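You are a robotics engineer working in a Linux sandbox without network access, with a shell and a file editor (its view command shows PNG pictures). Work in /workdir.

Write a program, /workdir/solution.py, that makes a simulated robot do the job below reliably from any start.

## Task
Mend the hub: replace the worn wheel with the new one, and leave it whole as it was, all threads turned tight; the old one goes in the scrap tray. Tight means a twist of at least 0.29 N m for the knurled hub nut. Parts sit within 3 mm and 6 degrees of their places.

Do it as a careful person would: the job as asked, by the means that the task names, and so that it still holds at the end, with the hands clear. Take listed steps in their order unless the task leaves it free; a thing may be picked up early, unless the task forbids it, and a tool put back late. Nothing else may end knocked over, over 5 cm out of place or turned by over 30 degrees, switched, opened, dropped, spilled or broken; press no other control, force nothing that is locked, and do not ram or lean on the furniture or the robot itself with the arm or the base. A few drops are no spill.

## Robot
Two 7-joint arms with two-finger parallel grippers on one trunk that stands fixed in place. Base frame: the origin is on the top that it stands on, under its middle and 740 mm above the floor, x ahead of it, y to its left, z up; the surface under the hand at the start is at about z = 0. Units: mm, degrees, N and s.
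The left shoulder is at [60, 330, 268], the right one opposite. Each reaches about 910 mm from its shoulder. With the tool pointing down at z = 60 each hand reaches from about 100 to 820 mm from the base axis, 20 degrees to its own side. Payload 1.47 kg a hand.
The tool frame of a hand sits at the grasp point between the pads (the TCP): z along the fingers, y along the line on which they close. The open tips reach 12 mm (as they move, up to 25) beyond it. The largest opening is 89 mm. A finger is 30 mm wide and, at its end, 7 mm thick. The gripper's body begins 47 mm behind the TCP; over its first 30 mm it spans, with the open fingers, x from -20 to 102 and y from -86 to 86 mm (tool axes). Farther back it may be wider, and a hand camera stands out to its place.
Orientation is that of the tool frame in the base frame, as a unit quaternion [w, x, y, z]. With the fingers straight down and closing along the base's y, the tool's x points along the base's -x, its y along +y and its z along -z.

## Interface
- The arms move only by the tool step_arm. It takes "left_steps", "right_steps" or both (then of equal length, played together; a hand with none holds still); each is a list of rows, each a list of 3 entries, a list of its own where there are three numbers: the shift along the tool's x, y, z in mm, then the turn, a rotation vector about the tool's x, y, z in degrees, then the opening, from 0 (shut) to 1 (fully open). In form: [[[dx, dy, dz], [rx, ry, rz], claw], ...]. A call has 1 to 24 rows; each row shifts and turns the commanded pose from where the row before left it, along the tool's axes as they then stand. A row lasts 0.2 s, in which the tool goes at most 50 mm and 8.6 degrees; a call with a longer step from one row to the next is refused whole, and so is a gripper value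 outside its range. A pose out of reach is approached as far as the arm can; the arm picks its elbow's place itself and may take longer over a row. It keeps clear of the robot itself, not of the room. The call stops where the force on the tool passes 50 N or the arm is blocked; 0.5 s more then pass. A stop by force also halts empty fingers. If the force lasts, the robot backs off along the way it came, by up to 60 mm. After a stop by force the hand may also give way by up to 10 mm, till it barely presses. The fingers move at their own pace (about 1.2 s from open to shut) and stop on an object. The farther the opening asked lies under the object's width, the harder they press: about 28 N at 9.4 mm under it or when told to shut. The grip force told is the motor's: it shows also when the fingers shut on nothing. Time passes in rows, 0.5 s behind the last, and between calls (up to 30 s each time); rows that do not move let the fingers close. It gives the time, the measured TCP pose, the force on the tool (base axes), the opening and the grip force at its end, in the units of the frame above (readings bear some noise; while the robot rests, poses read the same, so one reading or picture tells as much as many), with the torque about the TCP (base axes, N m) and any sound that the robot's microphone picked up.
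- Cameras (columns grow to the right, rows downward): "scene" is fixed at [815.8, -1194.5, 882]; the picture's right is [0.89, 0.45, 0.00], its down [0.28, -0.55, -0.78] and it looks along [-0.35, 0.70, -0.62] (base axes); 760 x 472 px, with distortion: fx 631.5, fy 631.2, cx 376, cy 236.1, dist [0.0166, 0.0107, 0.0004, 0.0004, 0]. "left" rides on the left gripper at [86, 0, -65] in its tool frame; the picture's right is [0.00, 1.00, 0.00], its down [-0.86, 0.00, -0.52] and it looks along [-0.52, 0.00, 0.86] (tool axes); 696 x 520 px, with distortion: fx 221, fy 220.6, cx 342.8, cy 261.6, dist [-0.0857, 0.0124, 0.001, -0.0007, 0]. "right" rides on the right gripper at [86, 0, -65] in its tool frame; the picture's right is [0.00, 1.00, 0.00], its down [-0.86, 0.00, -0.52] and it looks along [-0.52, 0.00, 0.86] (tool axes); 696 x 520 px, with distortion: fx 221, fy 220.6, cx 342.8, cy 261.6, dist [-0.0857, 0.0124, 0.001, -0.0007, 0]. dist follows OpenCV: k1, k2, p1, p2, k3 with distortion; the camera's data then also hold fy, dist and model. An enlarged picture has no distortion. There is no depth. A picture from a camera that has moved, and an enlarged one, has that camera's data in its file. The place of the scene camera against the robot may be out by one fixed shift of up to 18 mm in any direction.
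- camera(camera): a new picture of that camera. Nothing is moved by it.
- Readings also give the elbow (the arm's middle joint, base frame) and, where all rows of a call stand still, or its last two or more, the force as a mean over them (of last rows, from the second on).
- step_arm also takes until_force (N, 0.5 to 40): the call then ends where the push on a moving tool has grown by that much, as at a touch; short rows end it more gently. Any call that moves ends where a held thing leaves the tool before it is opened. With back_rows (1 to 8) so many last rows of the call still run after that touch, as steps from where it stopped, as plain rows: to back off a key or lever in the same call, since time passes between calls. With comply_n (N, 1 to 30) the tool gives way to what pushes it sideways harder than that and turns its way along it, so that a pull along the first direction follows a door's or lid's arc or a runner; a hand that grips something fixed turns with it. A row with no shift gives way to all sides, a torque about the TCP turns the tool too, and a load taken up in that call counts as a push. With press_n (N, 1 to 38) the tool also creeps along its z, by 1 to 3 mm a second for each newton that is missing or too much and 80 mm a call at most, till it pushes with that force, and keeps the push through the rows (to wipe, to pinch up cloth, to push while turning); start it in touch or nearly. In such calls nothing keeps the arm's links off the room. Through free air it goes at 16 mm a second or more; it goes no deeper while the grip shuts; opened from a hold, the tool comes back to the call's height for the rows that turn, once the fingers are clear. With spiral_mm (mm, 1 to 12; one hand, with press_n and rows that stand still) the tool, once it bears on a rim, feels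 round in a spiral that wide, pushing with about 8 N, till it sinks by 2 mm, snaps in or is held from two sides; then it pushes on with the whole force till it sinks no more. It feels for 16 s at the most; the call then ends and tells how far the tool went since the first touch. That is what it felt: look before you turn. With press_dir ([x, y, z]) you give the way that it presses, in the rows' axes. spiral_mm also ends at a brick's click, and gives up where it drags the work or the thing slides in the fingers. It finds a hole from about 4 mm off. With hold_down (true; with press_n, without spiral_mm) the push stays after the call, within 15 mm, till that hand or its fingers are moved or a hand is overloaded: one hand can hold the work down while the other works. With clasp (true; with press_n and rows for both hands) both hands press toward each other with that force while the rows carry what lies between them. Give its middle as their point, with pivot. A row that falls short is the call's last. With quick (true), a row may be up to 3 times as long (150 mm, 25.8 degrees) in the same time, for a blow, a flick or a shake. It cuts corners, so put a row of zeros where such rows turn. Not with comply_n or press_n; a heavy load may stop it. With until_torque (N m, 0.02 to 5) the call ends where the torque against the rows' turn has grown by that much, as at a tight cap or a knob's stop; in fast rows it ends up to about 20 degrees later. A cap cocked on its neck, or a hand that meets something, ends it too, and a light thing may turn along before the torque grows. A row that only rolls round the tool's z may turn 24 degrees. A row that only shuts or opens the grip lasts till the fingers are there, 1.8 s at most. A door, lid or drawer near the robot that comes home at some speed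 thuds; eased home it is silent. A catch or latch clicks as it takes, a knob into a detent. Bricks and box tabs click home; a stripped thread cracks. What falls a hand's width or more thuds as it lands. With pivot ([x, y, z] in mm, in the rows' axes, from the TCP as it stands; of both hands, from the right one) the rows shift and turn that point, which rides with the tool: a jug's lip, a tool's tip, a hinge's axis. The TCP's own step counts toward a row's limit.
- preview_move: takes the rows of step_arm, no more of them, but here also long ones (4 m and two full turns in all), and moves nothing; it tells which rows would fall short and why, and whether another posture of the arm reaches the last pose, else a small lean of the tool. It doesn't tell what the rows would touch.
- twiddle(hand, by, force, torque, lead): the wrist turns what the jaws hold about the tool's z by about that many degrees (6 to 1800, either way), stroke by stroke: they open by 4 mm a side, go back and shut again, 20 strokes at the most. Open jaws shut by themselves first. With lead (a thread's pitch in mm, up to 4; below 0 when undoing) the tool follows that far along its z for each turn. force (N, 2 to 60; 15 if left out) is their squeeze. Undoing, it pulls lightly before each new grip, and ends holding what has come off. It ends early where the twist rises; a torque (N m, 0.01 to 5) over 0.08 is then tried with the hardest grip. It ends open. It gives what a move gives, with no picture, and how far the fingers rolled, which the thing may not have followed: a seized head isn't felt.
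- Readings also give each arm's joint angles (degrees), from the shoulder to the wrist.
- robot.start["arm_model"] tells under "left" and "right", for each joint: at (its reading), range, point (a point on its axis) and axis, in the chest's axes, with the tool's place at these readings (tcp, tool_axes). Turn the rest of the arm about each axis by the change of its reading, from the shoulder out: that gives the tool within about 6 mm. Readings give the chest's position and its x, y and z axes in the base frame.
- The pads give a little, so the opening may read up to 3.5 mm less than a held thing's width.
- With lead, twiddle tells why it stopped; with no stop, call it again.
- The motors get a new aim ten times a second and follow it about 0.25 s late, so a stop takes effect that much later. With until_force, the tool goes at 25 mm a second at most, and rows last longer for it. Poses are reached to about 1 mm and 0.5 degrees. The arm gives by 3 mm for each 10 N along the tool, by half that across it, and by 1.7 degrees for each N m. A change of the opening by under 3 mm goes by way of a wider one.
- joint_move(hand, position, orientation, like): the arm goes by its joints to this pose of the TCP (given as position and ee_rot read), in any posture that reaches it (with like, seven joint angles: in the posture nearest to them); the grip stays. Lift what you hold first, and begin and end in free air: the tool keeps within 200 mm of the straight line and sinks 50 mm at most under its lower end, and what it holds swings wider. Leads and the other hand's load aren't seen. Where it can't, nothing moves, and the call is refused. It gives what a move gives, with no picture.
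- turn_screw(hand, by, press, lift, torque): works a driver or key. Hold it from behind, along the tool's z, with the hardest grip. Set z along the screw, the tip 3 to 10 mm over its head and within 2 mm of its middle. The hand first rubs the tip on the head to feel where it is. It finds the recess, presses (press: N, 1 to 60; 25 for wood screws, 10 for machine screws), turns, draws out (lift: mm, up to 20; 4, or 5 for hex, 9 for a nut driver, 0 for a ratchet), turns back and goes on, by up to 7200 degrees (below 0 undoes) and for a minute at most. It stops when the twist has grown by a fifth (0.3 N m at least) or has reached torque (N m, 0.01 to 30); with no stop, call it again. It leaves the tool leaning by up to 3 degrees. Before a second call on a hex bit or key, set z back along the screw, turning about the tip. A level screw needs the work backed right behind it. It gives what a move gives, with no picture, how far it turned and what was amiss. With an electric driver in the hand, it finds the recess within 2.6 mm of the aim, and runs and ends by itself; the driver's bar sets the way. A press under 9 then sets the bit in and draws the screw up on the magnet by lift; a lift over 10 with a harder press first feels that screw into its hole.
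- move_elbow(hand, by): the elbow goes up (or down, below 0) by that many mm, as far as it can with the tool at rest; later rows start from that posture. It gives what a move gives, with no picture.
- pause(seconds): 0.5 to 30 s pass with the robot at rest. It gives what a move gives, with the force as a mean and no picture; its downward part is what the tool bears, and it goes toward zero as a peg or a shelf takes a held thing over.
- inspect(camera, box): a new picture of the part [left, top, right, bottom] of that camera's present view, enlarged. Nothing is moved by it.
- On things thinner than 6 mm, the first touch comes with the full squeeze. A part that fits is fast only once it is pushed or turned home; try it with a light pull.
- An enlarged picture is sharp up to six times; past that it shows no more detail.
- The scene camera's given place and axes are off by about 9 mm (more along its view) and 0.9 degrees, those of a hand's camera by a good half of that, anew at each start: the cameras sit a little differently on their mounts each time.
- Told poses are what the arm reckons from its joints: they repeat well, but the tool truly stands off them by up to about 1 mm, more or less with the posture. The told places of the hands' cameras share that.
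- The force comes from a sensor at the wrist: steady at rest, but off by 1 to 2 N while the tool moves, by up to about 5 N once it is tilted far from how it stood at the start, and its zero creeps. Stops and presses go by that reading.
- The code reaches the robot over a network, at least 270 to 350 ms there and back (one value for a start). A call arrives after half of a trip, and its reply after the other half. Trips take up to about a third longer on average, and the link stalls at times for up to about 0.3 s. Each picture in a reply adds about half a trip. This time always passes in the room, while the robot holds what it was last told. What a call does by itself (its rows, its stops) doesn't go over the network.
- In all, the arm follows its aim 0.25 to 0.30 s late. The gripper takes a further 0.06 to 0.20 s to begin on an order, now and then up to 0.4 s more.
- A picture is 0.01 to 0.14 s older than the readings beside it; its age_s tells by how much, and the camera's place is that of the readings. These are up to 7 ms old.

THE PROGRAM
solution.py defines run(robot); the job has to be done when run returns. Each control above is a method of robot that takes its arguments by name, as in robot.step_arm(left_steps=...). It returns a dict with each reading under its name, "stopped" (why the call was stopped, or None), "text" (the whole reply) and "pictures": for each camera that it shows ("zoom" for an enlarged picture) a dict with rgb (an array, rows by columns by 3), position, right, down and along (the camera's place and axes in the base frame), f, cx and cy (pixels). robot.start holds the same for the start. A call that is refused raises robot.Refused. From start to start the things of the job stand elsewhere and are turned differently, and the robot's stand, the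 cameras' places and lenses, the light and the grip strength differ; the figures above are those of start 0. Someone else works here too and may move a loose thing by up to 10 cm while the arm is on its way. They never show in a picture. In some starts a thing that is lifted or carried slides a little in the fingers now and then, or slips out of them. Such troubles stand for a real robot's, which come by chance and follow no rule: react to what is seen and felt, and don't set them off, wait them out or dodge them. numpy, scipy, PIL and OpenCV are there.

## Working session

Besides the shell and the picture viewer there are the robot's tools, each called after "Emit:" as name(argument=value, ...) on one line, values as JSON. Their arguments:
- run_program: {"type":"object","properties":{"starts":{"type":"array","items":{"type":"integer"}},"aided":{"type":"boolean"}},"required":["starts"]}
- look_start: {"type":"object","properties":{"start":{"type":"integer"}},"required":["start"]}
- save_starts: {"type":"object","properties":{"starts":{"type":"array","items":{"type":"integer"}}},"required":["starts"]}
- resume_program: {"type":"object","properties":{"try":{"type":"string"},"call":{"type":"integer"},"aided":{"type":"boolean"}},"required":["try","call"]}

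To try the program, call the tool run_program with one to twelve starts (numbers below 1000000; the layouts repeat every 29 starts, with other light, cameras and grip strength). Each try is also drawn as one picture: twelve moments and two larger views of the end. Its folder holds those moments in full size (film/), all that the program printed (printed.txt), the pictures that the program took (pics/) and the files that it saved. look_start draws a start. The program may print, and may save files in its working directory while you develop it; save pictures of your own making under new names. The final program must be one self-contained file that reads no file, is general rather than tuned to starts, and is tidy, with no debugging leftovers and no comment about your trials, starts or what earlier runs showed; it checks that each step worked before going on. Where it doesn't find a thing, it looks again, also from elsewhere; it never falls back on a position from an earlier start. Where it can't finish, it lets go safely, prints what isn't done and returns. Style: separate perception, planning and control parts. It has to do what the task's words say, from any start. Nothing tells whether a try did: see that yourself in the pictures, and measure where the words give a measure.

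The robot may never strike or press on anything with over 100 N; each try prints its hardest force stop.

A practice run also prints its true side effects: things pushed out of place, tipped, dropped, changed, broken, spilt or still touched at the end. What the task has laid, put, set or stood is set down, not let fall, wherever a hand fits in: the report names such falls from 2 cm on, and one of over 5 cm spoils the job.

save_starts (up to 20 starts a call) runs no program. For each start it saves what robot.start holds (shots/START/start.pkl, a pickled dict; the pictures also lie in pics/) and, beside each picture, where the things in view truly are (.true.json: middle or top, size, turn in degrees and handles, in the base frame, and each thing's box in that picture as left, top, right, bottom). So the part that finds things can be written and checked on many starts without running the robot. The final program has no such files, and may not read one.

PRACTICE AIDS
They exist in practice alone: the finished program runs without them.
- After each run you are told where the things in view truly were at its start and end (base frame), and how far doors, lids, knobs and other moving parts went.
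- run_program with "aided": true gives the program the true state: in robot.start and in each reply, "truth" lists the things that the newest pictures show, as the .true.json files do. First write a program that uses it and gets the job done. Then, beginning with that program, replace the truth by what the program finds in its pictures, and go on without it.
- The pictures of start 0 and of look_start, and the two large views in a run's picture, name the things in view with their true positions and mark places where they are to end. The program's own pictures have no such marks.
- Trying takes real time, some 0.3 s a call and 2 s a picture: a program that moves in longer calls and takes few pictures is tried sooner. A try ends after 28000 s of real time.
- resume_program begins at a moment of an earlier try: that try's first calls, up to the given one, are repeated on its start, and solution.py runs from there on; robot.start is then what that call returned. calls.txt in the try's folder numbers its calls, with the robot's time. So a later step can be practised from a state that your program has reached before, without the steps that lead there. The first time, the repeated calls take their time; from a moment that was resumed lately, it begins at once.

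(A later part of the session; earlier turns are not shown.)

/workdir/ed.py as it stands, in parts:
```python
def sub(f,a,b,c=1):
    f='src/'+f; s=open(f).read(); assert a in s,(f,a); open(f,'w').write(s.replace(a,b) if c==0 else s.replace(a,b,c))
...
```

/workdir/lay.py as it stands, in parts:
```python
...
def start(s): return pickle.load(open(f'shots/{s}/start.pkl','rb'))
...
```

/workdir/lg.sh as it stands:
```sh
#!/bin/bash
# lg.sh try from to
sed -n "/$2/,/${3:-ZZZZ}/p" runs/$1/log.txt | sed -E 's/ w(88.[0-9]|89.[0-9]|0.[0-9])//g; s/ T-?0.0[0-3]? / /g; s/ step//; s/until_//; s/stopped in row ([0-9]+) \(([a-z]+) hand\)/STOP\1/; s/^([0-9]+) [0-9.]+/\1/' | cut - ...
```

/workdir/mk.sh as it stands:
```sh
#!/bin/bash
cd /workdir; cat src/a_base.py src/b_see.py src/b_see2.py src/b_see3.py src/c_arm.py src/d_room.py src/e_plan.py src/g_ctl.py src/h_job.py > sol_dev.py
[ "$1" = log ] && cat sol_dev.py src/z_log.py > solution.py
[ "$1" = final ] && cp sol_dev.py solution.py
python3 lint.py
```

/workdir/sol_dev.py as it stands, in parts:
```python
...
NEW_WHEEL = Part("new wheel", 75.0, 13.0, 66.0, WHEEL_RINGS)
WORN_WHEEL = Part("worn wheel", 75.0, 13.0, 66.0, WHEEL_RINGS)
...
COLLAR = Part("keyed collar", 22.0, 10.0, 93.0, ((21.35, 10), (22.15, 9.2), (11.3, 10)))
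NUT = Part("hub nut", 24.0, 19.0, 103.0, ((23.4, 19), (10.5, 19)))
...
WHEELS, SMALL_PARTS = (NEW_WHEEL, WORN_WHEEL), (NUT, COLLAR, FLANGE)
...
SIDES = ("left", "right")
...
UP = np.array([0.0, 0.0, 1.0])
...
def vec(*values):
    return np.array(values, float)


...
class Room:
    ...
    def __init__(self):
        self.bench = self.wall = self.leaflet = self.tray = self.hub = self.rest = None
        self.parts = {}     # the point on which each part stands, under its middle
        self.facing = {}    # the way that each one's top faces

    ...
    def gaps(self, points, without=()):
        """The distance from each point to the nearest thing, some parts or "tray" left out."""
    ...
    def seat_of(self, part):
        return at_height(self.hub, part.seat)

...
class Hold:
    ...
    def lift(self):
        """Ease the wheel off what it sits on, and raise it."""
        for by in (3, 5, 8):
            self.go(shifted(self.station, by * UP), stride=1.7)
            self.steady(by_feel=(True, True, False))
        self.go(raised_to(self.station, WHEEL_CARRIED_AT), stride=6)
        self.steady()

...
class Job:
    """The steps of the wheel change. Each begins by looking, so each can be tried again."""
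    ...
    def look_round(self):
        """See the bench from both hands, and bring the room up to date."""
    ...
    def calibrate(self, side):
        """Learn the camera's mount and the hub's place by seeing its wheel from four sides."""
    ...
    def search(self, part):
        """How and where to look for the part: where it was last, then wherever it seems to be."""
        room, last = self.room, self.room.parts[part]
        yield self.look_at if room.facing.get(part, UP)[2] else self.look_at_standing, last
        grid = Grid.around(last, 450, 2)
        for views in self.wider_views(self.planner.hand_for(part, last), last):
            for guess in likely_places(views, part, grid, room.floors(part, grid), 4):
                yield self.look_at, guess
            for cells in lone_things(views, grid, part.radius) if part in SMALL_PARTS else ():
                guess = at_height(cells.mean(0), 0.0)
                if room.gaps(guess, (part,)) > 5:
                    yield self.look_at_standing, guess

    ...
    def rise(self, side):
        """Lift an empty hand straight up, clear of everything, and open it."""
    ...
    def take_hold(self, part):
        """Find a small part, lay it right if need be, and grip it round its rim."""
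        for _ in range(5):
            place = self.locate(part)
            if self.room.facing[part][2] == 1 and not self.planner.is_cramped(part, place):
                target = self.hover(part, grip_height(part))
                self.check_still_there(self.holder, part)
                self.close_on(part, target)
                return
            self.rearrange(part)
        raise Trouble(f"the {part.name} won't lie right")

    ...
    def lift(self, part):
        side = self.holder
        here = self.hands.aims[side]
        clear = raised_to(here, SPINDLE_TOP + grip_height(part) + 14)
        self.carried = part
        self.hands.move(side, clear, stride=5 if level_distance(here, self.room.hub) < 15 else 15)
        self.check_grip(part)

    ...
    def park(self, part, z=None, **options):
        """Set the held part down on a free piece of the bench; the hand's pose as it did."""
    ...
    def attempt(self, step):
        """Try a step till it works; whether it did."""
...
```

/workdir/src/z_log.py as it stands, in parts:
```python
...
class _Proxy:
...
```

```bash
cd /workdir && python3 - <<'E'
from ed import *
sub('d_room.py','''self.facing = {}    # the way that each one's top faces''','''self.facing = dict.fromkeys(WHEELS + SMALL_PARTS, UP)   # the way that each one's top faces''')
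sub('h_job.py','room.facing.get(part, UP)[2]','room.facing[part][2]')
sub('h_job.py','self.room.facing[part][2] == 1 and','self.room.facing[part][2] > 0.99 and')
E
./mk.sh; cat > x3.py <<'E'

def run(robot):
    robot = _Proxy(robot)
    robot.start = dict(robot.start); robot.start["pictures"] = {s: robot.camera(camera=s)["pictures"][s] for s in SIDES}
    job = Job(robot)
    job.room.hub = vec(308, -202, 0); job.room.rest = vec(178, 62, 56)
    for p in (NEW_WHEEL, *SMALL_PARTS): job.room.parts[p] = job.room.seat_of(p)
    job.rise("left"); job.look_round(); job.calibrate("left")
    job.room.parts[WORN_WHEEL] = vec(396, -445, 4); job.room.parts[NUT] = vec(355, 220, 0)
    def off(p): job.take_hold(p); job.lift(p); job.park(p)
    print(job.attempt(lambda: off(COLLAR)))
E
cat sol_dev.py src/z_log.py x3.py > solution.py; ./lg.sh 041_start48 '^116 ' '^121 ' 80; grep -E "^(116|118) " runs/041_start48/log.txt | cut -c1-20; sed -n '495,499p' runs/041_start48/calls.txt
```

```text
116 l[307.7 -200.8 120.2] h-64.7 F[0. -0.1 0.6] w24.1 {'force': 10} STOP9: the f
117 l[307. -201.3 120. ] h-64.7 F[0.2 -0.1 0.3] w36.0 
118 l[307.5 -201.3 172.6] h-64.7 F[0.3 -0.3 -0.3] w36.0 
119 l[307.6 -201.2 172.2] h-64.7 F[0.3 -0.1 0.3] 
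120 join l[306.1 -202.6 171.5] h-25.2 F[0.1 -0.2 0. ] T0.04 
  -> fit_rings  [ 318.6 -206.3  106.4] 0.42
122 join l[346.5 -144.6 250.2] h-125.2 F[0. 0. 0.2] 
124 join l[236.7 -196. 249.2] h-5.2 F[0.4 -0.4 0. ] 
  -> likely_places keyed collar [array([ 344.3, -172.6,   79. ])]
126 join l[343.5 -173.1 171.9] h-20.5 F[0.1 -0.5 0.3] 
  -> fit_rings  [ 344.3 -173.    82.1] 0.46
128 join r[-209.2 -720. 419.9] h-124.9 F[-0.4 -0.8 -0.4] 
129 join l[149.8 159.8 219.8] h-21.6 F[0.3 -0.2 0.1] 
130 join l[-63.2 -229.5 172.7] h-136.9 F[0.3 -0.1 -0.1] 
  !! find_standing keyed collar the keyed collar doesn't stand there
132 join l[150.6 79.9 220.4] h-66.0 F[0.4 0.1 0. ] 
133 join l[270.1 39.8 400.6] h-49.9 F[0.4 -0.2 0.2] 
134 join l[270.6 -20.3 430.1] h-170.1 F[0.5 0.2 0.1] 
136 join l[270.2 -20.4 429.8] h-90.0 F[0. 0.2 0.3] 
138 join l[270.5 -20.1 430.4] h0.2 F[0. -0.3 0.1] 
140 join r[330.5 -400.7 430.4] h-169.7 F[-0.6 -1.4 -0.5] 
142 join r[330.4 -400.4 430.2] h-89.8 F[-0.1 -1. -0.1] 
144 join r[330. -400.4 429.9] h0.0 F[-0.1 -0.7 -0.3] 
  -> find_wall  (array([0.7, 0.7, 0. ]), np.float64(531.307836087778))
  -> find_leaflet  Placed(place=array([ 465., -127.,    0.]), angle=40.0)
  -> find_tray  Placed(place=array([ 402., -460.,    0.]), angle=-15.0)
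  -> likely_places keyed collar [array([ 346.3, -174.6,   79. ]), array([ 348.3,
146 join r[299.7 -500.8 400.2] h-34.9 F[-0.3 -0.9 -0.3] 
147 join l[345.8 -174.6 171.6] h-20.3 F[-0.2 0.1 0.7] 
  -> fit_rings  [ 344.2 -172.9   82.1] 0.47
149 join l[270.1 40.4 400.2] h-49.8 F[-0.2 0. 0.9] 
150 join r[372.5 -77. 171.8] h61.1 F[-0.1 -1.2 -0.6] 
  -> fit_rings  [ 353.2 -122.7   -0.8] 0.23
  !! locate keyed collar the keyed collar isn't to be found
== let_go 
152 join r[299.8 -500.4 400.2] h-35.0 F[-0.5 -0.8 -0.4] 
153 join l[306. -203.8 172. ] h14.9 F[0.2 0.1 0.3] 
  -> fit_rings  [ 322.5 -202.   104.4] 0.55
155 join l[346.9 -145.7 250. ] h-125.1 F[0.2 0.1 -0.1] 
157 join l[236.7 -196.7 250.5] h-5.3 F[0.1 0.3 0.5] 
  -> likely_places keyed collar [array([ 344.3, -172.6,   79. ])]
159 join l[344.1 -173.1 172.2] h19.6 F[-0.1 0. 0.3] 
  -> fit_rings  [ 347.6 -172.8   87.5] 0.43
161 join r[-209.3 -719.9 420. ] h-125.0 F[-0.6 -0.8 -0.5] 
162 join l[149.8 160. 220.4] h17.9 F[0.4 -0.3 0.3] 
163 join l[-64.1 -229.2 171.7] h-136.8 F[0.7 0.5 0.4] 
  !! find_standing keyed collar the keyed collar doesn't stand there
165 join l[149.9 79.7 219.8] h-66.0 F[0.7 0.3 0.2] 
166 join l[270.1 40.1 400.3] h-50.1 F[0.1 0.1 0. ] 
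167 join l[270.6 -20.5 429.5] h-169.9 F[0.2 -0.5 0.1] 
169 join l[269.6 -20.8 429.9] h-89.8 F[0.5 -0.2 0. ] 
171 join l[270.1 -20.6 430.1] h0.2 F[0.2 0. 0.2] 
173 join r[330.3 -400.4 429.4] h-169.8 F[-0.8 -1.1 -0.2] 
175 join r[329.9 -400.1 429.8] h-90.0 F[-0.5 -1. -0.2] 
177 join r[329.8 -400.4 429.6] h0.0 F[-0.7 -1. -0.6] 
  -> find_wall  (array([0.7, 0.7, 0. ]), np.float64(532.1963675634455))
  -> find_leaflet  Placed(place=array([ 465., -127.,    0.]), angle=40.0)
  -> find_tray  Placed(place=array([ 402., -460.,    0.]), angle=-15.0)
  -> likely_places keyed collar [array([ 346.3, -174.6,   79. ]), array([ 348.3,
179 join r[300.5 -499.2 400. ] h-35.0 F[-1. -1.1 -0.3] 
180 join l[346.5 -175.1 171.8] h19.7 F[0. -0.2 0.2] 
  -> fit_rings  [ 347.3 -173.1   87.2] 0.43
182 join l[269.6 39.9 399.7] h-49.9 F[0.4 0.2 0.5] 
183 join r[307.4 -93.9 171.9] h145.9 F[-0.6 -0.5 -0.2] 
  -> fit_rings  [ 343.4 -124.4    1.2] 0.24
  !! locate keyed collar the keyed collar isn't to be found
== let_go 
185 join r[300.6 -499.5 400.1] h-35.3 F[-0.6 -0.1 -0.4] 
186 join l[306.2 -203.8 171.6] h54.8 F[0.3 0.1 0.6] 
  -> fit_rings  [ 319.9 -184.9  120. ] 0.92
188 join l[346.7 -145.6 250. ] h-125.2 F[0.4 -0.1 0.2] 
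190 join l[236.4 -196.8 250.3] h-5.0 F[0.2 -0.2 0. ] 
  -> likely_places keyed collar [array([ 344.3, -172.6,   79. ])]
192 join l[344.4 -172.9 172.1] h59.7 F[0.3 0.1 0.2] 
  -> fit_rings  [ 347.  -171.5   86.7] 0.62
  -> find_mark  227.40879266141283
  -> is_face_down keyed collar False
  -> locate keyed collar [ 347.  -171.5   86.7]
194 l[347.2 -171.9 171.7] h59.5 F[0. -0.2 0. ] 
195 l[347.4 -171.4 130.3] h59.5 F[0.4 -0.1 0.2] w62.3 
  -> fit_rings  [ 347.  -171.8   86. ] 0.44
== let_go 
197 l[347.4 -171.3 130.2] h59.5 F[0.1 -0.1 0.2] w74.5 
198 l[347.1 -171.1 172.1] h59.5 F[0.2 0.2 -0.3] w74.5 
199 l[347.1 -171.1 171.8] h59.5 F[0.4 -0. 0.1] 
200 join l[347. -171.9 172.4] h99.9 F[0.3 -0.3 0.1] 
  -> fit_rings  [ 344.2 -171.3   86.7] 0.58
  -> find_mark  239.3006014691431
  -> is_face_down keyed collar False
  -> locate keyed collar [ 344.2 -171.3   86.7]
202 join l[343.8 -171.5 172.6] h54.9 F[0.2 -0.2 0.2] 
203 l[344.1 -171.5 129.9] h55.0 F[-0.3 0.3 0.3] w62.3 
  -> fit_rings  [ 347.1 -171.9   85.8] 0.42
== let_go 
205 l[344.2 -171.7 129.6] h55.0 F[0.4 0.1 0. ] w74.5 
206 l[344.2 -171.4 172.1] h55.0 F[0. 0.1 -0.3] w74.5 
207 l[344.6 -171.4 171.8] h55.0 F[0.1 -0. -0. ] 
208 join l[344.5 -171.7 172.3] h-60.5 F[0.1 -0.1 0.1] 
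  -> fit_rings  [ 346.9 -177.1   93.5] 0.72
  -> find_mark  211.08277355172171
  -> is_face_down keyed collar False
  -> locate keyed collar [ 346.9 -177.1   93.5]
== rearrange keyed collar
210 join l[346.9 -177.1 171.1] h-105.4 F[-0.9 0.2 -0.7] 
211 l[346.8 -177.3 141.5] h-105.8 F[-0.9 0.2 -0.7] w62.3 
212 l[347.1 -177.7 124.1] h-105.8 F[-0.7 0.1 -0.5] w62.3 {'force': 8} 
     truth keyed collar [350, -172, 84, -47, 0]
213 l[347.1 -177.6 124. ] h-105.7 F[-0.7 -0.1 -0.5] w24.4 
  !! rearrange keyed collar the keyed collar isn't in the fingers
== let_go 
214 l[347.1 -177.6 124. ] h-105.7 F[-0.7 -0.1 -0.4] w36.5 
215 l[347. -177.2 171.7] h-105.7 F[-0.6 0. -1.1] w36.5 
216 l[347.2 -177.3 172.1] h-105.7 F[-0.6 -0. -0.6] 
217 join l[347. -177.5 172. ] h-20.3 F[0.2 -0.1 0. ] 
  -> fit_rings  [ 349.2 -173.9   78.8] 0.97
219 join l[382.1 -117.1 250.3] h-120.7 F[0.3 -0.5 0. ] 
221 join l[277.2 -176.8 249.7] h-0.5 F[0.4 0.1 0. ] 
  -> likely_places keyed collar [array([ 350.9, -173.1,   79. ])]
223 join l[350.7 -174. 172.2] h-20.0 F[0.3 0. 0. ] 
  -> fit_rings  [ 349.1 -173.7   78.8] 0.97
  -> find_mark  223.237476091088
  -> is_face_down keyed collar False
  -> locate keyed collar [ 349.2 -173.7   79. ]
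== rearrange keyed collar
225 join l[349.4 -174.3 172.1] h10.0 F[-0.3 -0.1 0. ] 
226 l[348.7 -173.1 125.7] h10.1 F[-0.1 0.2 0. ] w62.1 
227 l[348.9 -173.1 108.2] h10.1 F[-0.4 -0.2 0.5] w62.1 {'force': 8} 
     truth keyed collar [350, -174, 84, -47, 0]
228 l[349.5 -173.7 110.2] h10.1 F[0.1 -0.8 2. ] T0.06 w44.1 
     truth keyed collar [349, -173, 126, -47, 0]
229 l[348.9 -173.6 152.4] h10.1 F[-0.4 0.2 -1.2] T0.04 w44.1 
     truth keyed collar [232, -68, 40, -77, 86]
230 l[206.7 -72.1 42.4] h9.6 F[-1. -0.8 -2.4] T0.06 w44.1 
     truth keyed collar [233, -68, 28, -77, 86]
231 l[207. -72.7 30.3] h9.5 F[-1. -0.2 -2.1] w44.1 {'force': 10} 
     truth keyed collar [232, -68, 22, -77, 86]
232 l[206.2 -72.9 24.5] h9.5 F[-0.4 -0.5 -0.8] T0.04 w44.1 {'force': 4.0} STOP6:
     truth keyed collar [232, -75, 21, -80, 90]
233 l[206.2 -72.9 24.5] h9.5 F[-0.7 -0.6 -1.4] T0.04 w58.0 
     truth keyed collar [233, -81, 22, -80, 90]
234 l[206.5 -71.9 172.1] h9.5 F[-1.1 -0.6 -1.2] w58.0 
235 l[206.1 -72.2 171.7] h9.5 F[-0.9 -0.3 -1.3] 
236 join l[177.2 7.3 171.8] h-69.8 F[0.1 -0.1 -0.2] 
  -> find_standing keyed collar (array([234.2, -82.2,   0. ]), array([ 1. ,  0.2
  -> locate keyed collar [234.2 -82.2   0. ]
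== rearrange keyed collar
238 join l[234.2 -82.6 171.8] h-169.7 F[0.5 -0.4 -0.4] T0.06 
239 l[233.9 -81.9 52.8] h-169.8 F[0.2 -0.2 0.2] w62.1 
240 l[234.3 -82.8 35.5] h-169.8 F[0.3 -0.3 -0.1] w62.1 {'force': 8} 
     truth keyed collar [233, -83, 22, -80, 90]
241 l[234.2 -82.7 35.4] h-169.9 F[0.1 -0.2 -0.3] w43.5 
     truth keyed collar [233, -82, 139, -80, 90]
242 l[233.6 -82.2 152.3] h-169.9 F[0.5 0. -1.5] w43.5 
     truth keyed collar [164, -94, 40, -80, 90]
243 l[164.9 -94.4 52.9] h-169.9 F[0.3 -0.2 -1.4] w43.5 
     truth keyed collar [164, -95, 27, -80, 90]
244 l[164.5 -94.5 40.3] h-169.7 F[0.4 -0.2 -1.1] w43.5 {'force': 10} 
     truth keyed collar [164, -94, 22, -80, 90]
245 l[164.5 -94.3 35.2] h-169.7 F[0.5 -0.2 -0.5] w43.5 {'force': 4.0} STOP6: the
     truth keyed collar [164, -97, 22, -80, 90]
246 l[164.5 -94.3 35.2] h-169.9 F[0.6 0. -0.2] w57.7 
247 l[163.9 -94.2 171.6] h-169.9 F[0.1 -0.5 -0.5] T0.04 w57.7 
248 l[164.2 -94.7 171.7] h-169.7 F[0.4 -0.4 -0.4] 
249 join l[144.1 -10.5 171.8] h-76.2 F[0.4 -0.1 0.1] 
  -> find_standing keyed collar (array([163.4, -97.7,   0. ]), array([ 1. ,  0.2
  -> locate keyed collar [163.4 -97.7   0. ]
== rearrange keyed collar
251 join l[163.8 -98.3 171.4] h10.1 F[-0.4 0. 0.4] 
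252 l[163.3 -97.8 53.3] h9.8 F[-0.3 0.4 0.7] T0.04 w61.5 
253 l[163.5 -97.8 35.8] h9.8 F[-0.2 -0.2 0.5] w61.5 {'force': 8} 
254 l[163.6 -97.7 36. ] h9.8 F[0. 0.2 0.7] T0.04 w42.3 
     truth keyed collar [164, -98, 139, -80, 90]
255 l[163.1 -97.8 153.4] h9.8 F[-0.8 0. -0.5] w42.3 
     truth keyed collar [281, -37, 41, -114, 148]
256 l[270.6 -30. 48.4] h-35.3 F[1. -0.1 -1.2] T-0.05 w42.3 
     truth keyed collar [281, -37, 29, -114, 148]
257 l[270. -30.4 36.6] h-35.3 F[0.6 -0.4 -1.4] w42.3 {'force': 10} 
     truth keyed collar [281, -38, 21, -114, 148]
258 l[270.4 -30.6 28.3] h-35.3 F[0.4 -0.2 -1.1] w42.3 {'force': 4.0} STOP6: the 
     truth keyed collar [276, -33, 5, -110, 180]
259 l[270.4 -30.6 28.4] h-35.3 F[0.5 -0.6 -0.1] w58.0 
260 l[270.2 -30.8 172.2] h-35.3 F[0.8 -0.2 -0.2] T-0.04 w58.0 
261 l[270.2 -30.8 172.1] h-35.3 F[0.8 -0.3 -0.4] 
262 join l[269.6 -31.1 171.4] h-35.0 F[0.1 0.1 0. ] 
  -> fit_rings  [275.2 -34.4  -0.2] 1.00
  -> find_mark  340.17304860178723
  -> is_face_down keyed collar False
  -> locate keyed collar [275.2 -34.4   0. ]
264 l[275.6 -34.4 172.4] h-34.9 F[0. 0.4 0.2] 
265 l[275.3 -34.8 43.8] h-35.3 F[0.6 0.3 0.4] w61.5 
  -> fit_rings  [275.1 -34.7  -0.3] 0.95
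267 l[275.7 -34.9 25.8] h-35.3 F[0.5 0. 0.6] w61.5 {'force': 8} 
268 l[275.7 -34.8 26.1] h-35.3 F[0.5 0.4 0.4] w42.3 
     truth keyed collar [275, -34, 132, -110, 180]
269 l[275.5 -34.8 153.2] h-35.3 F[0. -0.1 -1.2] w42.3 
     truth keyed collar [270, 33, 22, -110, 180]
270 l[270.6 32.1 43. ] h-35.3 F[0.3 0.2 -1. ] w42.3 
     truth keyed collar [270, 33, 11, -110, 180]
271 l[270.8 31.9 31.7] h-35.3 F[0.2 0. -1.2] w42.3 {'force': 10} 
     truth keyed collar [270, 33, 5, -110, 180]
272 l[271. 31.9 26.2] h-35.3 F[0.3 -0.2 0.3] T0.04 w42.3 {'force': 4.0} STOP6: t
273 l[270.9 31.9 26.1] h-35.3 F[0.3 -0.2 0.1] w58.0 
274 l[270.2 32.2 172. ] h-35.2 F[0.7 0. -0.3] w58.0 
275 l[270.4 31.8 172.1] h-35.3 F[0.4 -0.1 0.3] 
276 join l[307.3 -203.4 171.3] h-65.2 F[0.7 -0.4 -0.2] T0.04 
  -> fit_rings  [ 306.4 -202.3   78.7] 0.98
  -> is_face_down outer flange False
  -> locate outer flange [ 306.5 -202.5   79. ]
278 l[308.2 -202.4 124.3] h-65.1 F[0.4 0. 0.2] w76.0 
  -> fit_rings  [ 306.5 -202.4   78.8] 0.93
280 l[308.3 -202.6 103.1] h-65.1 F[0.2 0.2 0.1] w76.0 {'force': 8} 
281 l[307.8 -202.5 102.6] h-65.1 F[-0.5 -0.2 0.6] w56.8 
     truth outer flange [309, -202, 134, -47, 0]
282 l[308.5 -202.4 151.1] h-65.1 F[0.2 0.1 -2.7] w56.3 
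     truth outer flange [228, -52, 24, -92, 0]
283 l[228. -52.3 40.3] h-109.8 F[-0.1 0. -2. ] w56.3 
     truth outer flange [228, -52, 12, -92, 0]
284 l[227.7 -52.3 28.4] h-109.8 F[0.2 -0.2 -2.4] w56.3 {'force': 10} 
     truth outer flange [228, -52, 7, -92, 0]
285 l[228.2 -52.6 23.8] h-109.8 F[0.7 -0.2 -2.3] w56.3 {'force': 4.0} STOP6: the
286 l[228.2 -52.8 23.8] h-109.8 F[0.4 0.1 -0.3] w72.5 
287 l[226.9 -52.3 171.6] h-109.8 F[0.1 -0.2 0.1] w72.5 
288 l[227.2 -52.5 171.5] h-109.8 F[0.2 -0.1 0.1] 
  -> fit_rings  [228.4 -53.   -1.1] 0.96
  -> is_face_down outer flange False
  -> locate outer flange [228.3 -53.4   0. ]
== rearrange outer flange
290 join l[228.3 -53.6 172.2] h-109.6 F[-0.7 0. -0.2] 
291 l[228.7 -53. 48.6] h-110.0 F[-0.1 0. -0.2] w76.0 
292 l[228.5 -52.7 26.8] h-109.9 F[-0.6 -0.3 -0.5] w76.0 {'force': 8} 
293 l[228.6 -52.3 26.7] h-110.0 F[-0.6 0.1 -0.3] w56.3 
     truth outer flange [230, -55, 7, -92, 0]
294 l[228.6 -54.1 119.9] h-109.9 F[-0.7 0.2 -0.5] w38.0 STOP9: the held thing le
  !! rearrange outer flange STOP9: the held thing left the tool; the commanded p
== let_go 
295 l[228.3 -52.7 149.7] h-110.0 F[-0.1 -0.2 -0.8] w38.0 
296 l[228.3 -52.8 149.4] h-110.0 F[-0.1 -0. -0.3] T0.04 w49.9 
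297 l[228.6 -52.7 171.8] h-109.9 F[-0.1 0.1 -0.6] w49.9 
298 l[228.5 -52.8 171.6] h-109.9 F[-0.1 0.1 -0.5] 
299 join l[228.8 -53. 172.3] h-26.2 F[0.7 -0.1 0. ] 
  -> fit_rings  [229.7 -55.8  -0.2] 0.93
  -> is_face_down outer flange False
  -> locate outer flange [229.8 -55.9   0. ]
== rearrange outer flange
301 join l[229.7 -55.7 171.8] h-11.2 F[-0.5 0.1 -0.1] 
302 l[229.3 -56.7 49.1] h-11.3 F[-0.4 0.1 0. ] w76.0 
303 l[229.3 -56.2 27.1] h-11.4 F[-0.3 -0.1 0.4] w76.0 {'force': 8} 
304 l[229.4 -56. 27.3] h-11.4 F[-0.3 0.5 0.4] w57.1 
     truth outer flange [230, -56, 130, -92, 0]
305 l[229.7 -56.3 149.7] h-11.2 F[-0.4 0. -2.3] w57.1 
     truth outer flange [332, -56, 47, -100, 86]
306 l[311.9 -52.3 48.7] h-11.0 F[-0.6 -0.4 -3.5] T0.05 w57.1 
     truth outer flange [331, -56, 35, -100, 86]
307 l[311.3 -52.9 37.2] h-11.1 F[-0.3 -0.5 -3.4] T0.04 w57.1 {'force': 10} 
     truth outer flange [332, -57, 29, -100, 86]
308 l[312.2 -53.2 30.6] h-10.8 F[0.6 -1.1 0.3] T0.04 w57.1 {'force': 4.0} 
     truth outer flange [331, -54, 29, -101, 90]
309 l[312.1 -53.1 30.6] h-10.8 F[-0.2 -0.7 -1. ] T0.05 w71.6 
310 l[311.5 -52.4 170.5] h-11.1 F[-0.3 -0.6 -1.2] T0.06 w71.6 
311 l[312.4 -52.5 170.5] h-11.1 F[-0.2 -0.4 -1.2] T0.05 
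312 join l[264.8 19.3 171.8] h-56.5 F[0.7 -0.1 0.1] 
  -> find_standing outer flange (array([332.5, -54.4,   0. ]), array([-1. ,  0.2
  -> locate outer flange [332.5 -54.4   0. ]
== rearrange outer flange
314 join l[332.1 -54.7 171.8] h168.6 F[1. -0.2 -0.4] 
315 l[333. -53.7 63.7] h168.6 F[1.1 -0.2 -0.4] w75.7 
316 l[333.2 -54.1 41.6] h168.6 F[0.6 0. -0.1] w75.7 {'force': 8} 
317 l[333. -53.8 41.3] h168.5 F[0.7 0.2 -0.1] w56.0 
     truth outer flange [331, -54, 136, -101, 90]
318 l[333.3 -54.5 149.1] h168.5 F[0.8 -0.1 -2.8] w56.0 
     truth outer flange [185, -74, 46, -57, 90]
319 l[187.2 -72.4 58.8] h-146.8 F[0. -0.1 -3.4] T0.04 w56.0 
     truth outer flange [185, -74, 34, -57, 90]
320 l[186.9 -72.6 47.4] h-146.7 F[0.1 0.2 -3. ] w56.0 {'force': 10} 
     truth outer flange [185, -74, 28, -57, 90]
321 l[186.9 -72.8 41.5] h-146.8 F[0.2 0. -2.9] T0.04 w56.0 {'force': 4.0} STOP6:
322 l[186.9 -73. 41.7] h-146.7 F[0. -0.1 -0.7] T0.04 w71.6 
323 l[186.9 -72.3 172. ] h-146.8 F[0.5 0. -0.3] T0.04 w71.6 
324 l[186.9 -73. 172. ] h-146.7 F[0.2 -0.2 -0.3] T0.05 
325 join l[160. 9.3 172. ] h-72.4 F[0.5 -0.1 0.1] 
  -> find_standing outer flange (array([185.4, -76.5,   0. ]), array([0.8, 0.5, 
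  -> locate outer flange [185.4 -76.5   0. ]
== rearrange outer flange
327 join l[185.2 -76.9 171.8] h33.2 F[0.1 0.3 0.2] 
328 l[185.9 -76.1 64.2] h33.2 F[-0.2 0. 0.6] w75.7 
329 l[185.8 -76.8 42.1] h33.3 F[0.2 0.1 0.6] w75.7 {'force': 8} 
     truth outer flange [186, -76, 28, -56, 90]
330 l[185.5 -76.5 42.2] h33.3 F[0.1 0.1 0.6] w56.0 
     truth outer flange [176, -69, 29, -57, 90]
331 l[185.6 -77.6 121.7] h33.2 F[0. -0.3 0.8] w37.7 STOP8: the held thing left t
  !! rearrange outer flange STOP8: the held thing left the tool; the commanded p
== let_go 
332 l[184.9 -76.4 147.9] h33.2 F[0.1 0. 0.4] w37.7 
333 l[184.9 -76.5 147.7] h33.2 F[0.1 -0.2 0.1] w49.6 
334 l[184.9 -76.2 172.6] h33.2 F[0.3 -0.5 0.3] w49.6 
335 l[185. -76.3 172.3] h33.2 F[0.2 -0. 0.1] 
336 join l[160.4 5.3 171.9] h-73.2 F[0.7 -0.3 0.5] 
  -> find_standing outer flange (array([175.5, -70. ,   0. ]), array([0.8, 0.5, 
  -> locate outer flange [175.5 -70.    0. ]
== rearrange outer flange
338 join l[175.7 -70.5 171.6] h32.7 F[-0.1 -0.2 0.4] 
339 l[175.9 -69.8 63.3] h32.6 F[0.3 0.1 0.4] w75.7 
340 l[176. -70.3 42.6] h32.5 F[-0.1 0.2 0.1] w75.7 {'force': 8} 
341 l[176. -70.1 42.6] h32.6 F[-0.1 0.2 0.2] w56.8 
     truth outer flange [176, -70, 136, -57, 90]
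342 l[175.3 -69.9 150. ] h32.5 F[0. -0.1 -2.1] w56.8 
     truth outer flange [92, -121, 142, 87, 148]
343 l[101.2 -114.8 149.5] h-147.3 F[-0.3 0.1 -1.8] w56.8 
     truth outer flange [93, -122, 40, 87, 148]
344 l[102.7 -115.7 47.7] h-147.3 F[-0.1 0.3 -1.9] T0.04 w56.8 
     truth outer flange [94, -122, 28, 87, 148]
345 l[102.9 -115.9 36.1] h-147.3 F[-0.8 0.1 -2.1] T0.04 w56.8 {'force': 10} 
     truth outer flange [93, -122, 20, 87, 149]
346 l[102.5 -115.8 27.7] h-147.4 F[-0.8 0. 0.2] w56.8 {'force': 4.0} 
     truth outer flange [95, -122, 7, 79, 180]
347 l[102.8 -115.8 26.9] h-147.3 F[-0.3 0.3 0.5] w72.5 
348 l[102.2 -115.4 173.1] h-147.8 F[0.4 0. 0.5] w72.5 
349 l[102.2 -115.6 173. ] h-147.8 F[-0.1 -0.1 0.5] 
350 join r[-210.8 -719.4 419.3] h-124.9 F[-0.7 -0.9 -0.5] 
351 join l[101.9 -115.4 171.6] h-147.5 F[0.5 -0.1 -0.1] 
  -> fit_rings  [  94.6 -122.4   -1.1] 0.97
  -> is_face_down outer flange False
  -> locate outer flange [  94.3 -122.6   -0. ]
353 l[93.8 -122.8 171.8] h-147.5 F[0.7 -0.4 0.5] 
354 l[95. -122.7 45.7] h-147.4 F[0.1 0. 0.3] w76.3 
  -> fit_rings  [  94.1 -122.2   -0.4] 0.97
356 l[94.7 -122.2 23.3] h-147.4 F[0.6 -0.1 0. ] T0.05 w76.3 {'force': 8} 
357 l[94.7 -122.1 23.5] h-147.4 F[0.4 0.1 0.2] T0.06 w56.3 
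     truth outer flange [95, -123, 134, 79, 180]
358 l[94.8 -122.6 150.1] h-147.4 F[0.9 -0.3 -2.4] w56.3 
     truth outer flange [208, -93, 25, 35, 180]
359 l[207.9 -93.4 41.5] h167.8 F[0.4 -0.3 -2.1] w56.3 
     truth outer flange [208, -93, 14, 35, 180]
360 l[207.9 -93.4 29.8] h167.8 F[0. 0.2 -2.1] T0.04 w56.3 {'force': 10} 
     truth outer flange [208, -94, 7, 34, 180]
361 l[208. -93.8 23.3] h167.8 F[0.8 -0.2 -2.3] w56.3 {'force': 4.0} STOP6: the f
362 l[208.1 -94. 23.4] h167.8 F[0.5 -0.1 -0.4] w71.9 
363 l[207.8 -94.2 172.4] h167.7 F[0.3 -0.2 0.2] w71.9 
364 l[208.2 -94.1 172.2] h167.8 F[0.1 -0.1 0.1] T0.04 
116 1023.4 step l[30
118 1026.2 step l[30
495 1023.4 s step_arm
496 1024.9 s step_arm
497 1026.2 s step_arm
498 1028.1 s step_arm
499 1030.1 s joint_move
```

```bash
cd /workdir && python3 - <<'E'
from ed import *
sub('h_job.py','if room.gaps(guess, (part,)) > 5:','if guess[0] > 0 and room.gaps(guess, (part,)) > 5:')
E
./mk.sh; cat sol_dev.py src/z_log.py x3.py > solution.py
cat > br.sh <<'E'
#!/bin/bash
# br.sh try maxlines : brief log
grep -E "==|!!|truth|-> locate" runs/$1/log.txt | cut -c1-90 | sed 's/ *truth /t /; s/knurled hub //; s/keyed //; s/outer //; s/  */ /g' | head -${2:-40}
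E
chmod +x br.sh; sed -i 's/| cut -c1-${4:-150}/| cut -c1-${4:-150} | head -${5:-60}/' lg.sh
```

```text
(no output)
```

Emit:
resume_program(try="041_start48", call=498, aided=true)

```text
start 48: the program ran to its end; ended at 1124 s after 50 calls; force stops 0; side effects: none; picture: runs/042_start48/film.png
truly, at the start (base frame, mm): new wheel middle [178.0, 62.0, 63.0], turned -47.0 degrees; outer flange middle [308.0, -202.0, 86.0], turned -45.0 degrees; keyed collar middle [308.0, -202.0, 98.0], turned -45.0 degrees; knurled hub nut middle [308.0, -202.0, 113.0], turned -45.0 degrees; worn wheel middle [308.0, -202.0, 73.0], turned -45.0 degrees; scrap top [403.0, -461.0, 4.0], turned -16.0 degrees; leaflet middle [537.0, -73.0, 133.0], turned -50.0 degrees; scrap tray middle [403.0, -461.0, 13.0], turned -16.0 degrees; wheel rest middle [178.0, 62.0, 33.0], turned -47.0 degrees
truly, at the end (base frame, mm): new wheel middle [308.0, -202.0, 73.0], turned -47.0 degrees; outer flange middle [308.0, -202.0, 86.0], turned -46.0 degrees; keyed collar middle [208.0, -31.0, 5.0], turned -57.0 degrees; knurled hub nut middle [226.0, -148.0, 10.0], turned 163.0 degrees; worn wheel middle [396.0, -445.0, 11.0], turned -45.0 degrees; scrap top [403.0, -462.0, 4.0], turned -16.0 degrees; wheel rest middle [178.0, 62.0, 33.0], turned -47.0 degrees; leaflet middle [537.0, -73.0, 133.0], turned -50.0 degrees; scrap tray middle [403.0, -462.0, 13.0], turned -16.0 degrees
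True
```

```bash
cd /workdir && ./br.sh 042_start48 40
```

```text
 -> locate collar [ 306.7 -202.8 106.1]
== rearrange collar
t collar [308, -205, 128, -53, 33]
t collar [307, -36, 24, -102, 1]
t collar [306, -35, 12, -102, 1]
t collar [306, -36, 5, -102, 1]
 -> locate collar [305.3 -36.4 0. ]
t collar [305, -36, 132, -102, 0]
t collar [208, -31, 22, -57, 0]
t collar [208, -31, 10, -57, 0]
t collar [208, -31, 5, -57, 0]
```

```bash
cd /workdir && sed -i '/^Job.ATTEMPTS = 5/d' src/z_log.py && ./mk.sh log && python3 lint.py x && rm -rf src_v3 && cp -r src src_v3
```

```text
(no output)
```

Emit:
run_program(starts=[45,48,55,56,57,58])

```text
start 45: the program ran to its end; ended at 610 s after 293 calls; force stops 0; side effects: none; picture: runs/043_start45/film.png
truly, at the start (base frame, mm): new wheel middle [122.0, -108.0, 63.0], turned -74.0 degrees; outer flange middle [343.0, -166.0, 86.0], turned -45.0 degrees; keyed collar middle [343.0, -166.0, 98.0], turned -45.0 degrees; knurled hub nut middle [343.0, -166.0, 113.0], turned -45.0 degrees; worn wheel middle [343.0, -166.0, 73.0], turned -45.0 degrees; scrap top [447.0, -371.0, 4.0], turned -73.0 degrees; scrap tray middle [447.0, -371.0, 13.0], turned -73.0 degrees; leaflet middle [600.0, -45.0, 133.0], turned -54.0 degrees; wheel rest middle [122.0, -108.0, 33.0], turned -74.0 degrees
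truly, at the end (base frame, mm): new wheel middle [342.0, -166.0, 73.0], turned -74.0 degrees; outer flange middle [343.0, -166.0, 86.0], turned -45.0 degrees; keyed collar middle [343.0, -166.0, 98.0], turned -45.0 degrees; knurled hub nut middle [343.0, -166.0, 112.0], turned 23.0 degrees; worn wheel middle [434.0, -365.0, 11.0], turned -45.0 degrees; scrap top [448.0, -372.0, 4.0], turned -73.0 degrees; wheel rest middle [123.0, -108.0, 33.0], turned -73.0 degrees; scrap tray middle [448.0, -372.0, 13.0], turned -73.0 degrees
The wheel is changed, and the nut is tight at 0.73 N m.

start 48: the program ran to its end; ended at 592 s after 281 calls; force stops 0; side effects: none; picture: runs/043_start48/film.png
truly, at the start (base frame, mm): new wheel middle [178.0, 62.0, 63.0], turned -47.0 degrees; outer flange middle [308.0, -202.0, 86.0], turned -45.0 degrees; keyed collar middle [308.0, -202.0, 98.0], turned -45.0 degrees; knurled hub nut middle [308.0, -202.0, 113.0], turned -45.0 degrees; worn wheel middle [308.0, -202.0, 73.0], turned -45.0 degrees; scrap top [403.0, -461.0, 4.0], turned -16.0 degrees; leaflet middle [537.0, -73.0, 133.0], turned -50.0 degrees; scrap tray middle [403.0, -461.0, 13.0], turned -16.0 degrees; wheel rest middle [178.0, 62.0, 33.0], turned -47.0 degrees
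truly, at the end (base frame, mm): new wheel middle [308.0, -202.0, 73.0], turned -47.0 degrees; outer flange middle [308.0, -202.0, 86.0], turned -46.0 degrees; keyed collar middle [308.0, -202.0, 98.0], turned -46.0 degrees; knurled hub nut middle [308.0, -202.0, 112.0], turned 19.0 degrees; worn wheel middle [395.0, -446.0, 11.0], turned -45.0 degrees; scrap top [403.0, -463.0, 4.0], turned -16.0 degrees; wheel rest middle [178.0, 62.0, 33.0], turned -47.0 degrees; scrap tray middle [403.0, -463.0, 13.0], turned -16.0 degrees; leaflet middle [537.0, -73.0, 133.0], turned -50.0 degrees
The wheel is changed, and the nut is tight at 0.53 N m.

start 55: the program ran to its end; ended at 605 s after 285 calls; force stops 0; side effects: none; picture: runs/043_start55/film.png
truly, at the start (base frame, mm): new wheel middle [228.0, 210.0, 63.0], turned -77.0 degrees; outer flange middle [225.0, -110.0, 86.0], turned -90.0 degrees; keyed collar middle [225.0, -110.0, 98.0], turned -90.0 degrees; knurled hub nut middle [225.0, -110.0, 113.0], turned -90.0 degrees; worn wheel middle [225.0, -110.0, 73.0], turned -90.0 degrees; scrap top [280.0, -350.0, 4.0], turned -73.0 degrees; leaflet middle [535.0, -25.0, 133.0], turned -89.0 degrees; scrap tray middle [280.0, -350.0, 13.0], turned -73.0 degrees; duct tape middle [580.0, -560.0, 24.0], turned -90.0 degrees; wheel rest middle [228.0, 210.0, 33.0], turned -77.0 degrees
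truly, at the end (base frame, mm): new wheel middle [225.0, -110.0, 73.0], turned -79.0 degrees; outer flange middle [225.0, -110.0, 86.0], turned -90.0 degrees; keyed collar middle [225.0, -110.0, 98.0], turned -85.0 degrees; knurled hub nut middle [225.0, -110.0, 112.0], turned -149.0 degrees; worn wheel middle [289.0, -339.0, 11.0], turned -98.0 degrees; scrap top [280.0, -351.0, 4.0], turned -73.0 degrees; leaflet middle [535.0, -25.0, 133.0], turned -89.0 degrees; wheel rest middle [227.0, 209.0, 33.0], turned -78.0 degrees; scrap tray middle [280.0, -351.0, 13.0], turned -73.0 degrees
The wheel is changed, and the nut is tight at 0.71 N m.

start 56: the program ran to its end; ended at 616 s after 302 calls; force stops 0; side effects: none; picture: runs/043_start56/film.png
truly, at the start (base frame, mm): new wheel middle [101.0, 167.0, 63.0], turned -75.0 degrees; outer flange middle [225.0, -110.0, 86.0], turned -90.0 degrees; keyed collar middle [225.0, -110.0, 98.0], turned -90.0 degrees; knurled hub nut middle [225.0, -110.0, 113.0], turned -90.0 degrees; worn wheel middle [225.0, -110.0, 73.0], turned -90.0 degrees; scrap top [256.0, -453.0, 4.0], turned -102.0 degrees; leaflet middle [507.0, -25.0, 133.0], turned -88.0 degrees; scrap tray middle [256.0, -453.0, 13.0], turned -102.0 degrees; duct tape middle [580.0, -560.0, 24.0], turned -90.0 degrees
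truly, at the end (base frame, mm): new wheel middle [225.0, -110.0, 73.0], turned -76.0 degrees; outer flange middle [225.0, -110.0, 86.0], turned -89.0 degrees; keyed collar middle [225.0, -110.0, 98.0], turned -89.0 degrees; knurled hub nut middle [225.0, -110.0, 112.0], turned -117.0 degrees; worn wheel middle [256.0, -448.0, 11.0], turned -106.0 degrees; scrap top [255.0, -455.0, 4.0], turned -102.0 degrees; leaflet middle [507.0, -25.0, 133.0], turned -88.0 degrees; scrap tray middle [255.0, -455.0, 13.0], turned -102.0 degrees; wheel rest middle [101.0, 167.0, 33.0], turned -75.0 degrees
The wheel is changed, and the nut is tight at 0.60 N m.

start 57: the program ran to its end; ended at 608 s after 293 calls; force stops 0; side effects: none; picture: runs/043_start57/film.png
truly, at the start (base frame, mm): new wheel middle [121.0, -100.0, 63.0], turned -72.0 degrees; outer flange middle [308.0, -202.0, 86.0], turned -45.0 degrees; keyed collar middle [308.0, -202.0, 98.0], turned -45.0 degrees; knurled hub nut middle [308.0, -202.0, 113.0], turned -45.0 degrees; worn wheel middle [308.0, -202.0, 73.0], turned -45.0 degrees; scrap top [576.0, -360.0, 4.0], turned -30.0 degrees; leaflet middle [425.0, 63.0, 133.0], turned -30.0 degrees; scrap tray middle [576.0, -360.0, 13.0], turned -30.0 degrees; wheel rest middle [121.0, -100.0, 33.0], turned -72.0 degrees
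truly, at the end (base frame, mm): new wheel middle [308.0, -202.0, 73.0], turned -74.0 degrees; outer flange middle [308.0, -201.0, 86.0], turned -31.0 degrees; keyed collar middle [307.0, -202.0, 98.0], turned -46.0 degrees; knurled hub nut middle [308.0, -202.0, 112.0], turned 21.0 degrees; worn wheel middle [576.0, -345.0, 11.0], turned -44.0 degrees; scrap top [576.0, -360.0, 4.0], turned -30.0 degrees; leaflet middle [425.0, 63.0, 133.0], turned -30.0 degrees; wheel rest middle [123.0, -100.0, 33.0], turned -73.0 degrees
The wheel is changed, and the nut is tight at 0.54 N m.

start 58: the program ran to its end; ended at 593 s after 291 calls; force stops 0; side effects: none; picture: runs/043_start58/film.png
truly, at the start (base frame, mm): new wheel middle [151.0, -47.0, 63.0], turned -10.0 degrees; outer flange middle [308.0, -202.0, 86.0], turned -45.0 degrees; keyed collar middle [308.0, -202.0, 98.0], turned -45.0 degrees; knurled hub nut middle [308.0, -202.0, 113.0], turned -45.0 degrees; worn wheel middle [308.0, -202.0, 73.0], turned -45.0 degrees; scrap top [513.0, -462.0, 4.0], turned -24.0 degrees; scrap tray middle [513.0, -462.0, 13.0], turned -24.0 degrees; leaflet middle [573.0, -105.0, 133.0], turned -41.0 degrees; wheel rest middle [151.0, -47.0, 33.0], turned -10.0 degrees
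truly, at the end (base frame, mm): new wheel middle [307.0, -202.0, 73.0], turned -10.0 degrees; outer flange middle [308.0, -202.0, 86.0], turned -47.0 degrees; keyed collar middle [307.0, -202.0, 98.0], turned -45.0 degrees; knurled hub nut middle [308.0, -202.0, 112.0], turned 30.0 degrees; worn wheel middle [512.0, -448.0, 11.0], turned -45.0 degrees; scrap top [514.0, -463.0, 4.0], turned -24.0 degrees; wheel rest middle [151.0, -47.0, 33.0], turned -10.0 degrees
The wheel is changed, and the nut is tight at 0.48 N m.
```

```bash
cd /workdir && grep -n "find_mark" runs/043_start55/log.txt; ./lg.sh 043_start55 '== take_off keyed' 'find_mark' 100 14;  ./lg.sh 043_start55 '== put_on keyed' '== put_on hub' 100 45 | grep -v "find_part"; for s in 45 55 56 57 58 48; do sed -n '/== tighten/,$p' runs/043_start$s/log.txt | grep -oE " T-?[0-9.]+" | tr -d '\nT' | cut -c1-150; echo; done
```

```text
100:  -> find_mark  179.37613787411615
279:  -> find_mark  179.50281713639748
== take_off keyed collar
77 join l[226.3 -109.8 172. ] h-69.5 F[0. 0.2 -0.3] 
  -> fit_rings  [ 225.1 -111.1   93.3] 1.00
  -> find_part keyed collar (array([ 225.1, -111.1,   93.3]), array([0., 0., 1.]))
  -> locate keyed collar [ 225.  -110.9   93. ]
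79 l[223.5 -112.1 172.1] h-69.5 F[0.3 0.1 -0.3] 
80 l[223.8 -112.4 136.2] h-69.5 F[0.2 0.4 -0.4] w62.0 
  -> fit_rings  [ 225.1 -111.2   93.1] 1.00
  -> find_part keyed collar (array([ 225.1, -111.2,   93.1]), array([0., 0., 1.]))
82 l[223.3 -112.4 118. ] h-69.5 F[-0.3 0.1 0. ] w62.0 {'force': 8} 
83 l[225.1 -112.3 118.9] h-69.4 F[1.1 1. 0.3] w43.1 
  -> fit_rings  [ 224.6 -111.4   93.2] 1.00
  -> find_part keyed collar (array([ 224.6, -111.4,   93.2]), array([0., 0., 1.]))
  -> find_mark  179.37613787411615
== put_on keyed collar
223 join l[270.6 94.4 171.8] h-69.6 F[0. 0.5 -0.4] 
  -> fit_rings  [267.6  95.3   0.4] 0.99
  -> locate keyed collar [267.5  95.5  -0. ]
225 l[267.3 95.9 171.7] h-69.6 F[0. 0.4 -0.5] 
226 l[266.7 95.7 43.7] h-69.3 F[-0.1 0.5 -0.4] w62.0 
  -> fit_rings  [267.2  95.1   0.4] 1.00
228 l[266.8 95.8 25.9] h-69.3 F[-0.2 0.3 0.1] w61.7 {'force': 8} 
229 l[266.6 95.9 26. ] h-69.3 F[-0.3 0.2 -0.1] w43.1 
230 l[266.8 96.3 152.8] h-69.2 F[-0.3 0.3 -1.5] w43.1 
231 l[224.8 -110.3 153.1] h-69.2 F[-0.3 0.6 -1.5] w43.1 
  -> fit_rings  [ 225.3 -111.2  127.3] 1.00
  -> find_mark  179.50281713639748
233 l[224.8 -110.8 141.9] h-69.2 F[-0.3 0.3 -1.5] w43.1 
234 l[223.6 -110.7 142.2] h-69.6 F[-0.4 0.4 -1.5] w43.1 
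235 l[224.2 -109.9 118.5] h-69.6 F[0.2 0. -1.8] w42.5 {'comply_n': 1, 'force': 12} 
236 l[224.2 -109.9 118.5] h-69.6 F[-0.2 0.3 -0.7] w58.0 
237 l[224.1 -108.8 171.7] h-69.6 F[-0.1 0.7 -0.8] w58.0 
238 l[224.3 -109.3 171.9] h-69.6 F[-0.3 0.5 -0.5] 
239 l[225.2 -111.2 171.5] h-69.6 F[-0.6 0.6 -0.5] 
  -> fit_rings  [ 224.4 -111.1   93.1] 1.00
  -> locate keyed collar [ 224.4 -111.    93. ]
== put_on hub nut
 0.01 0.02 -0.01 0.39 0.41 0.45 0.28 0.39 0.21 0.26 0.13 0.16 0.12 0.33 0.73 0.02 0.01 0.02 0.01 0.02

 -0.01 -0.02 -0.33 0.43 0.71 -0.01 -0.02 -0.02 -0.02 -0.02

 0.0 0.0 0.06 0.6 0.0 -0.01 0.0 0.0 0.0

 -0.01 -0.01 0.07 0.38 0.42 0.37 0.2 0.26 0.15 0.05 0.05 0.54 -0.01 -0.01 -0.01 0.0 0.0

 0.01 0.0 0.06 0.04 0.17 0.15 0.14 0.14 0.18 0.18 0.19 0.48 0.0 0.01 0.0 0.0 0.0

 0.0 -0.01 -0.11 0.53 0.0 -0.02 -0.01 0.0 0.0
```

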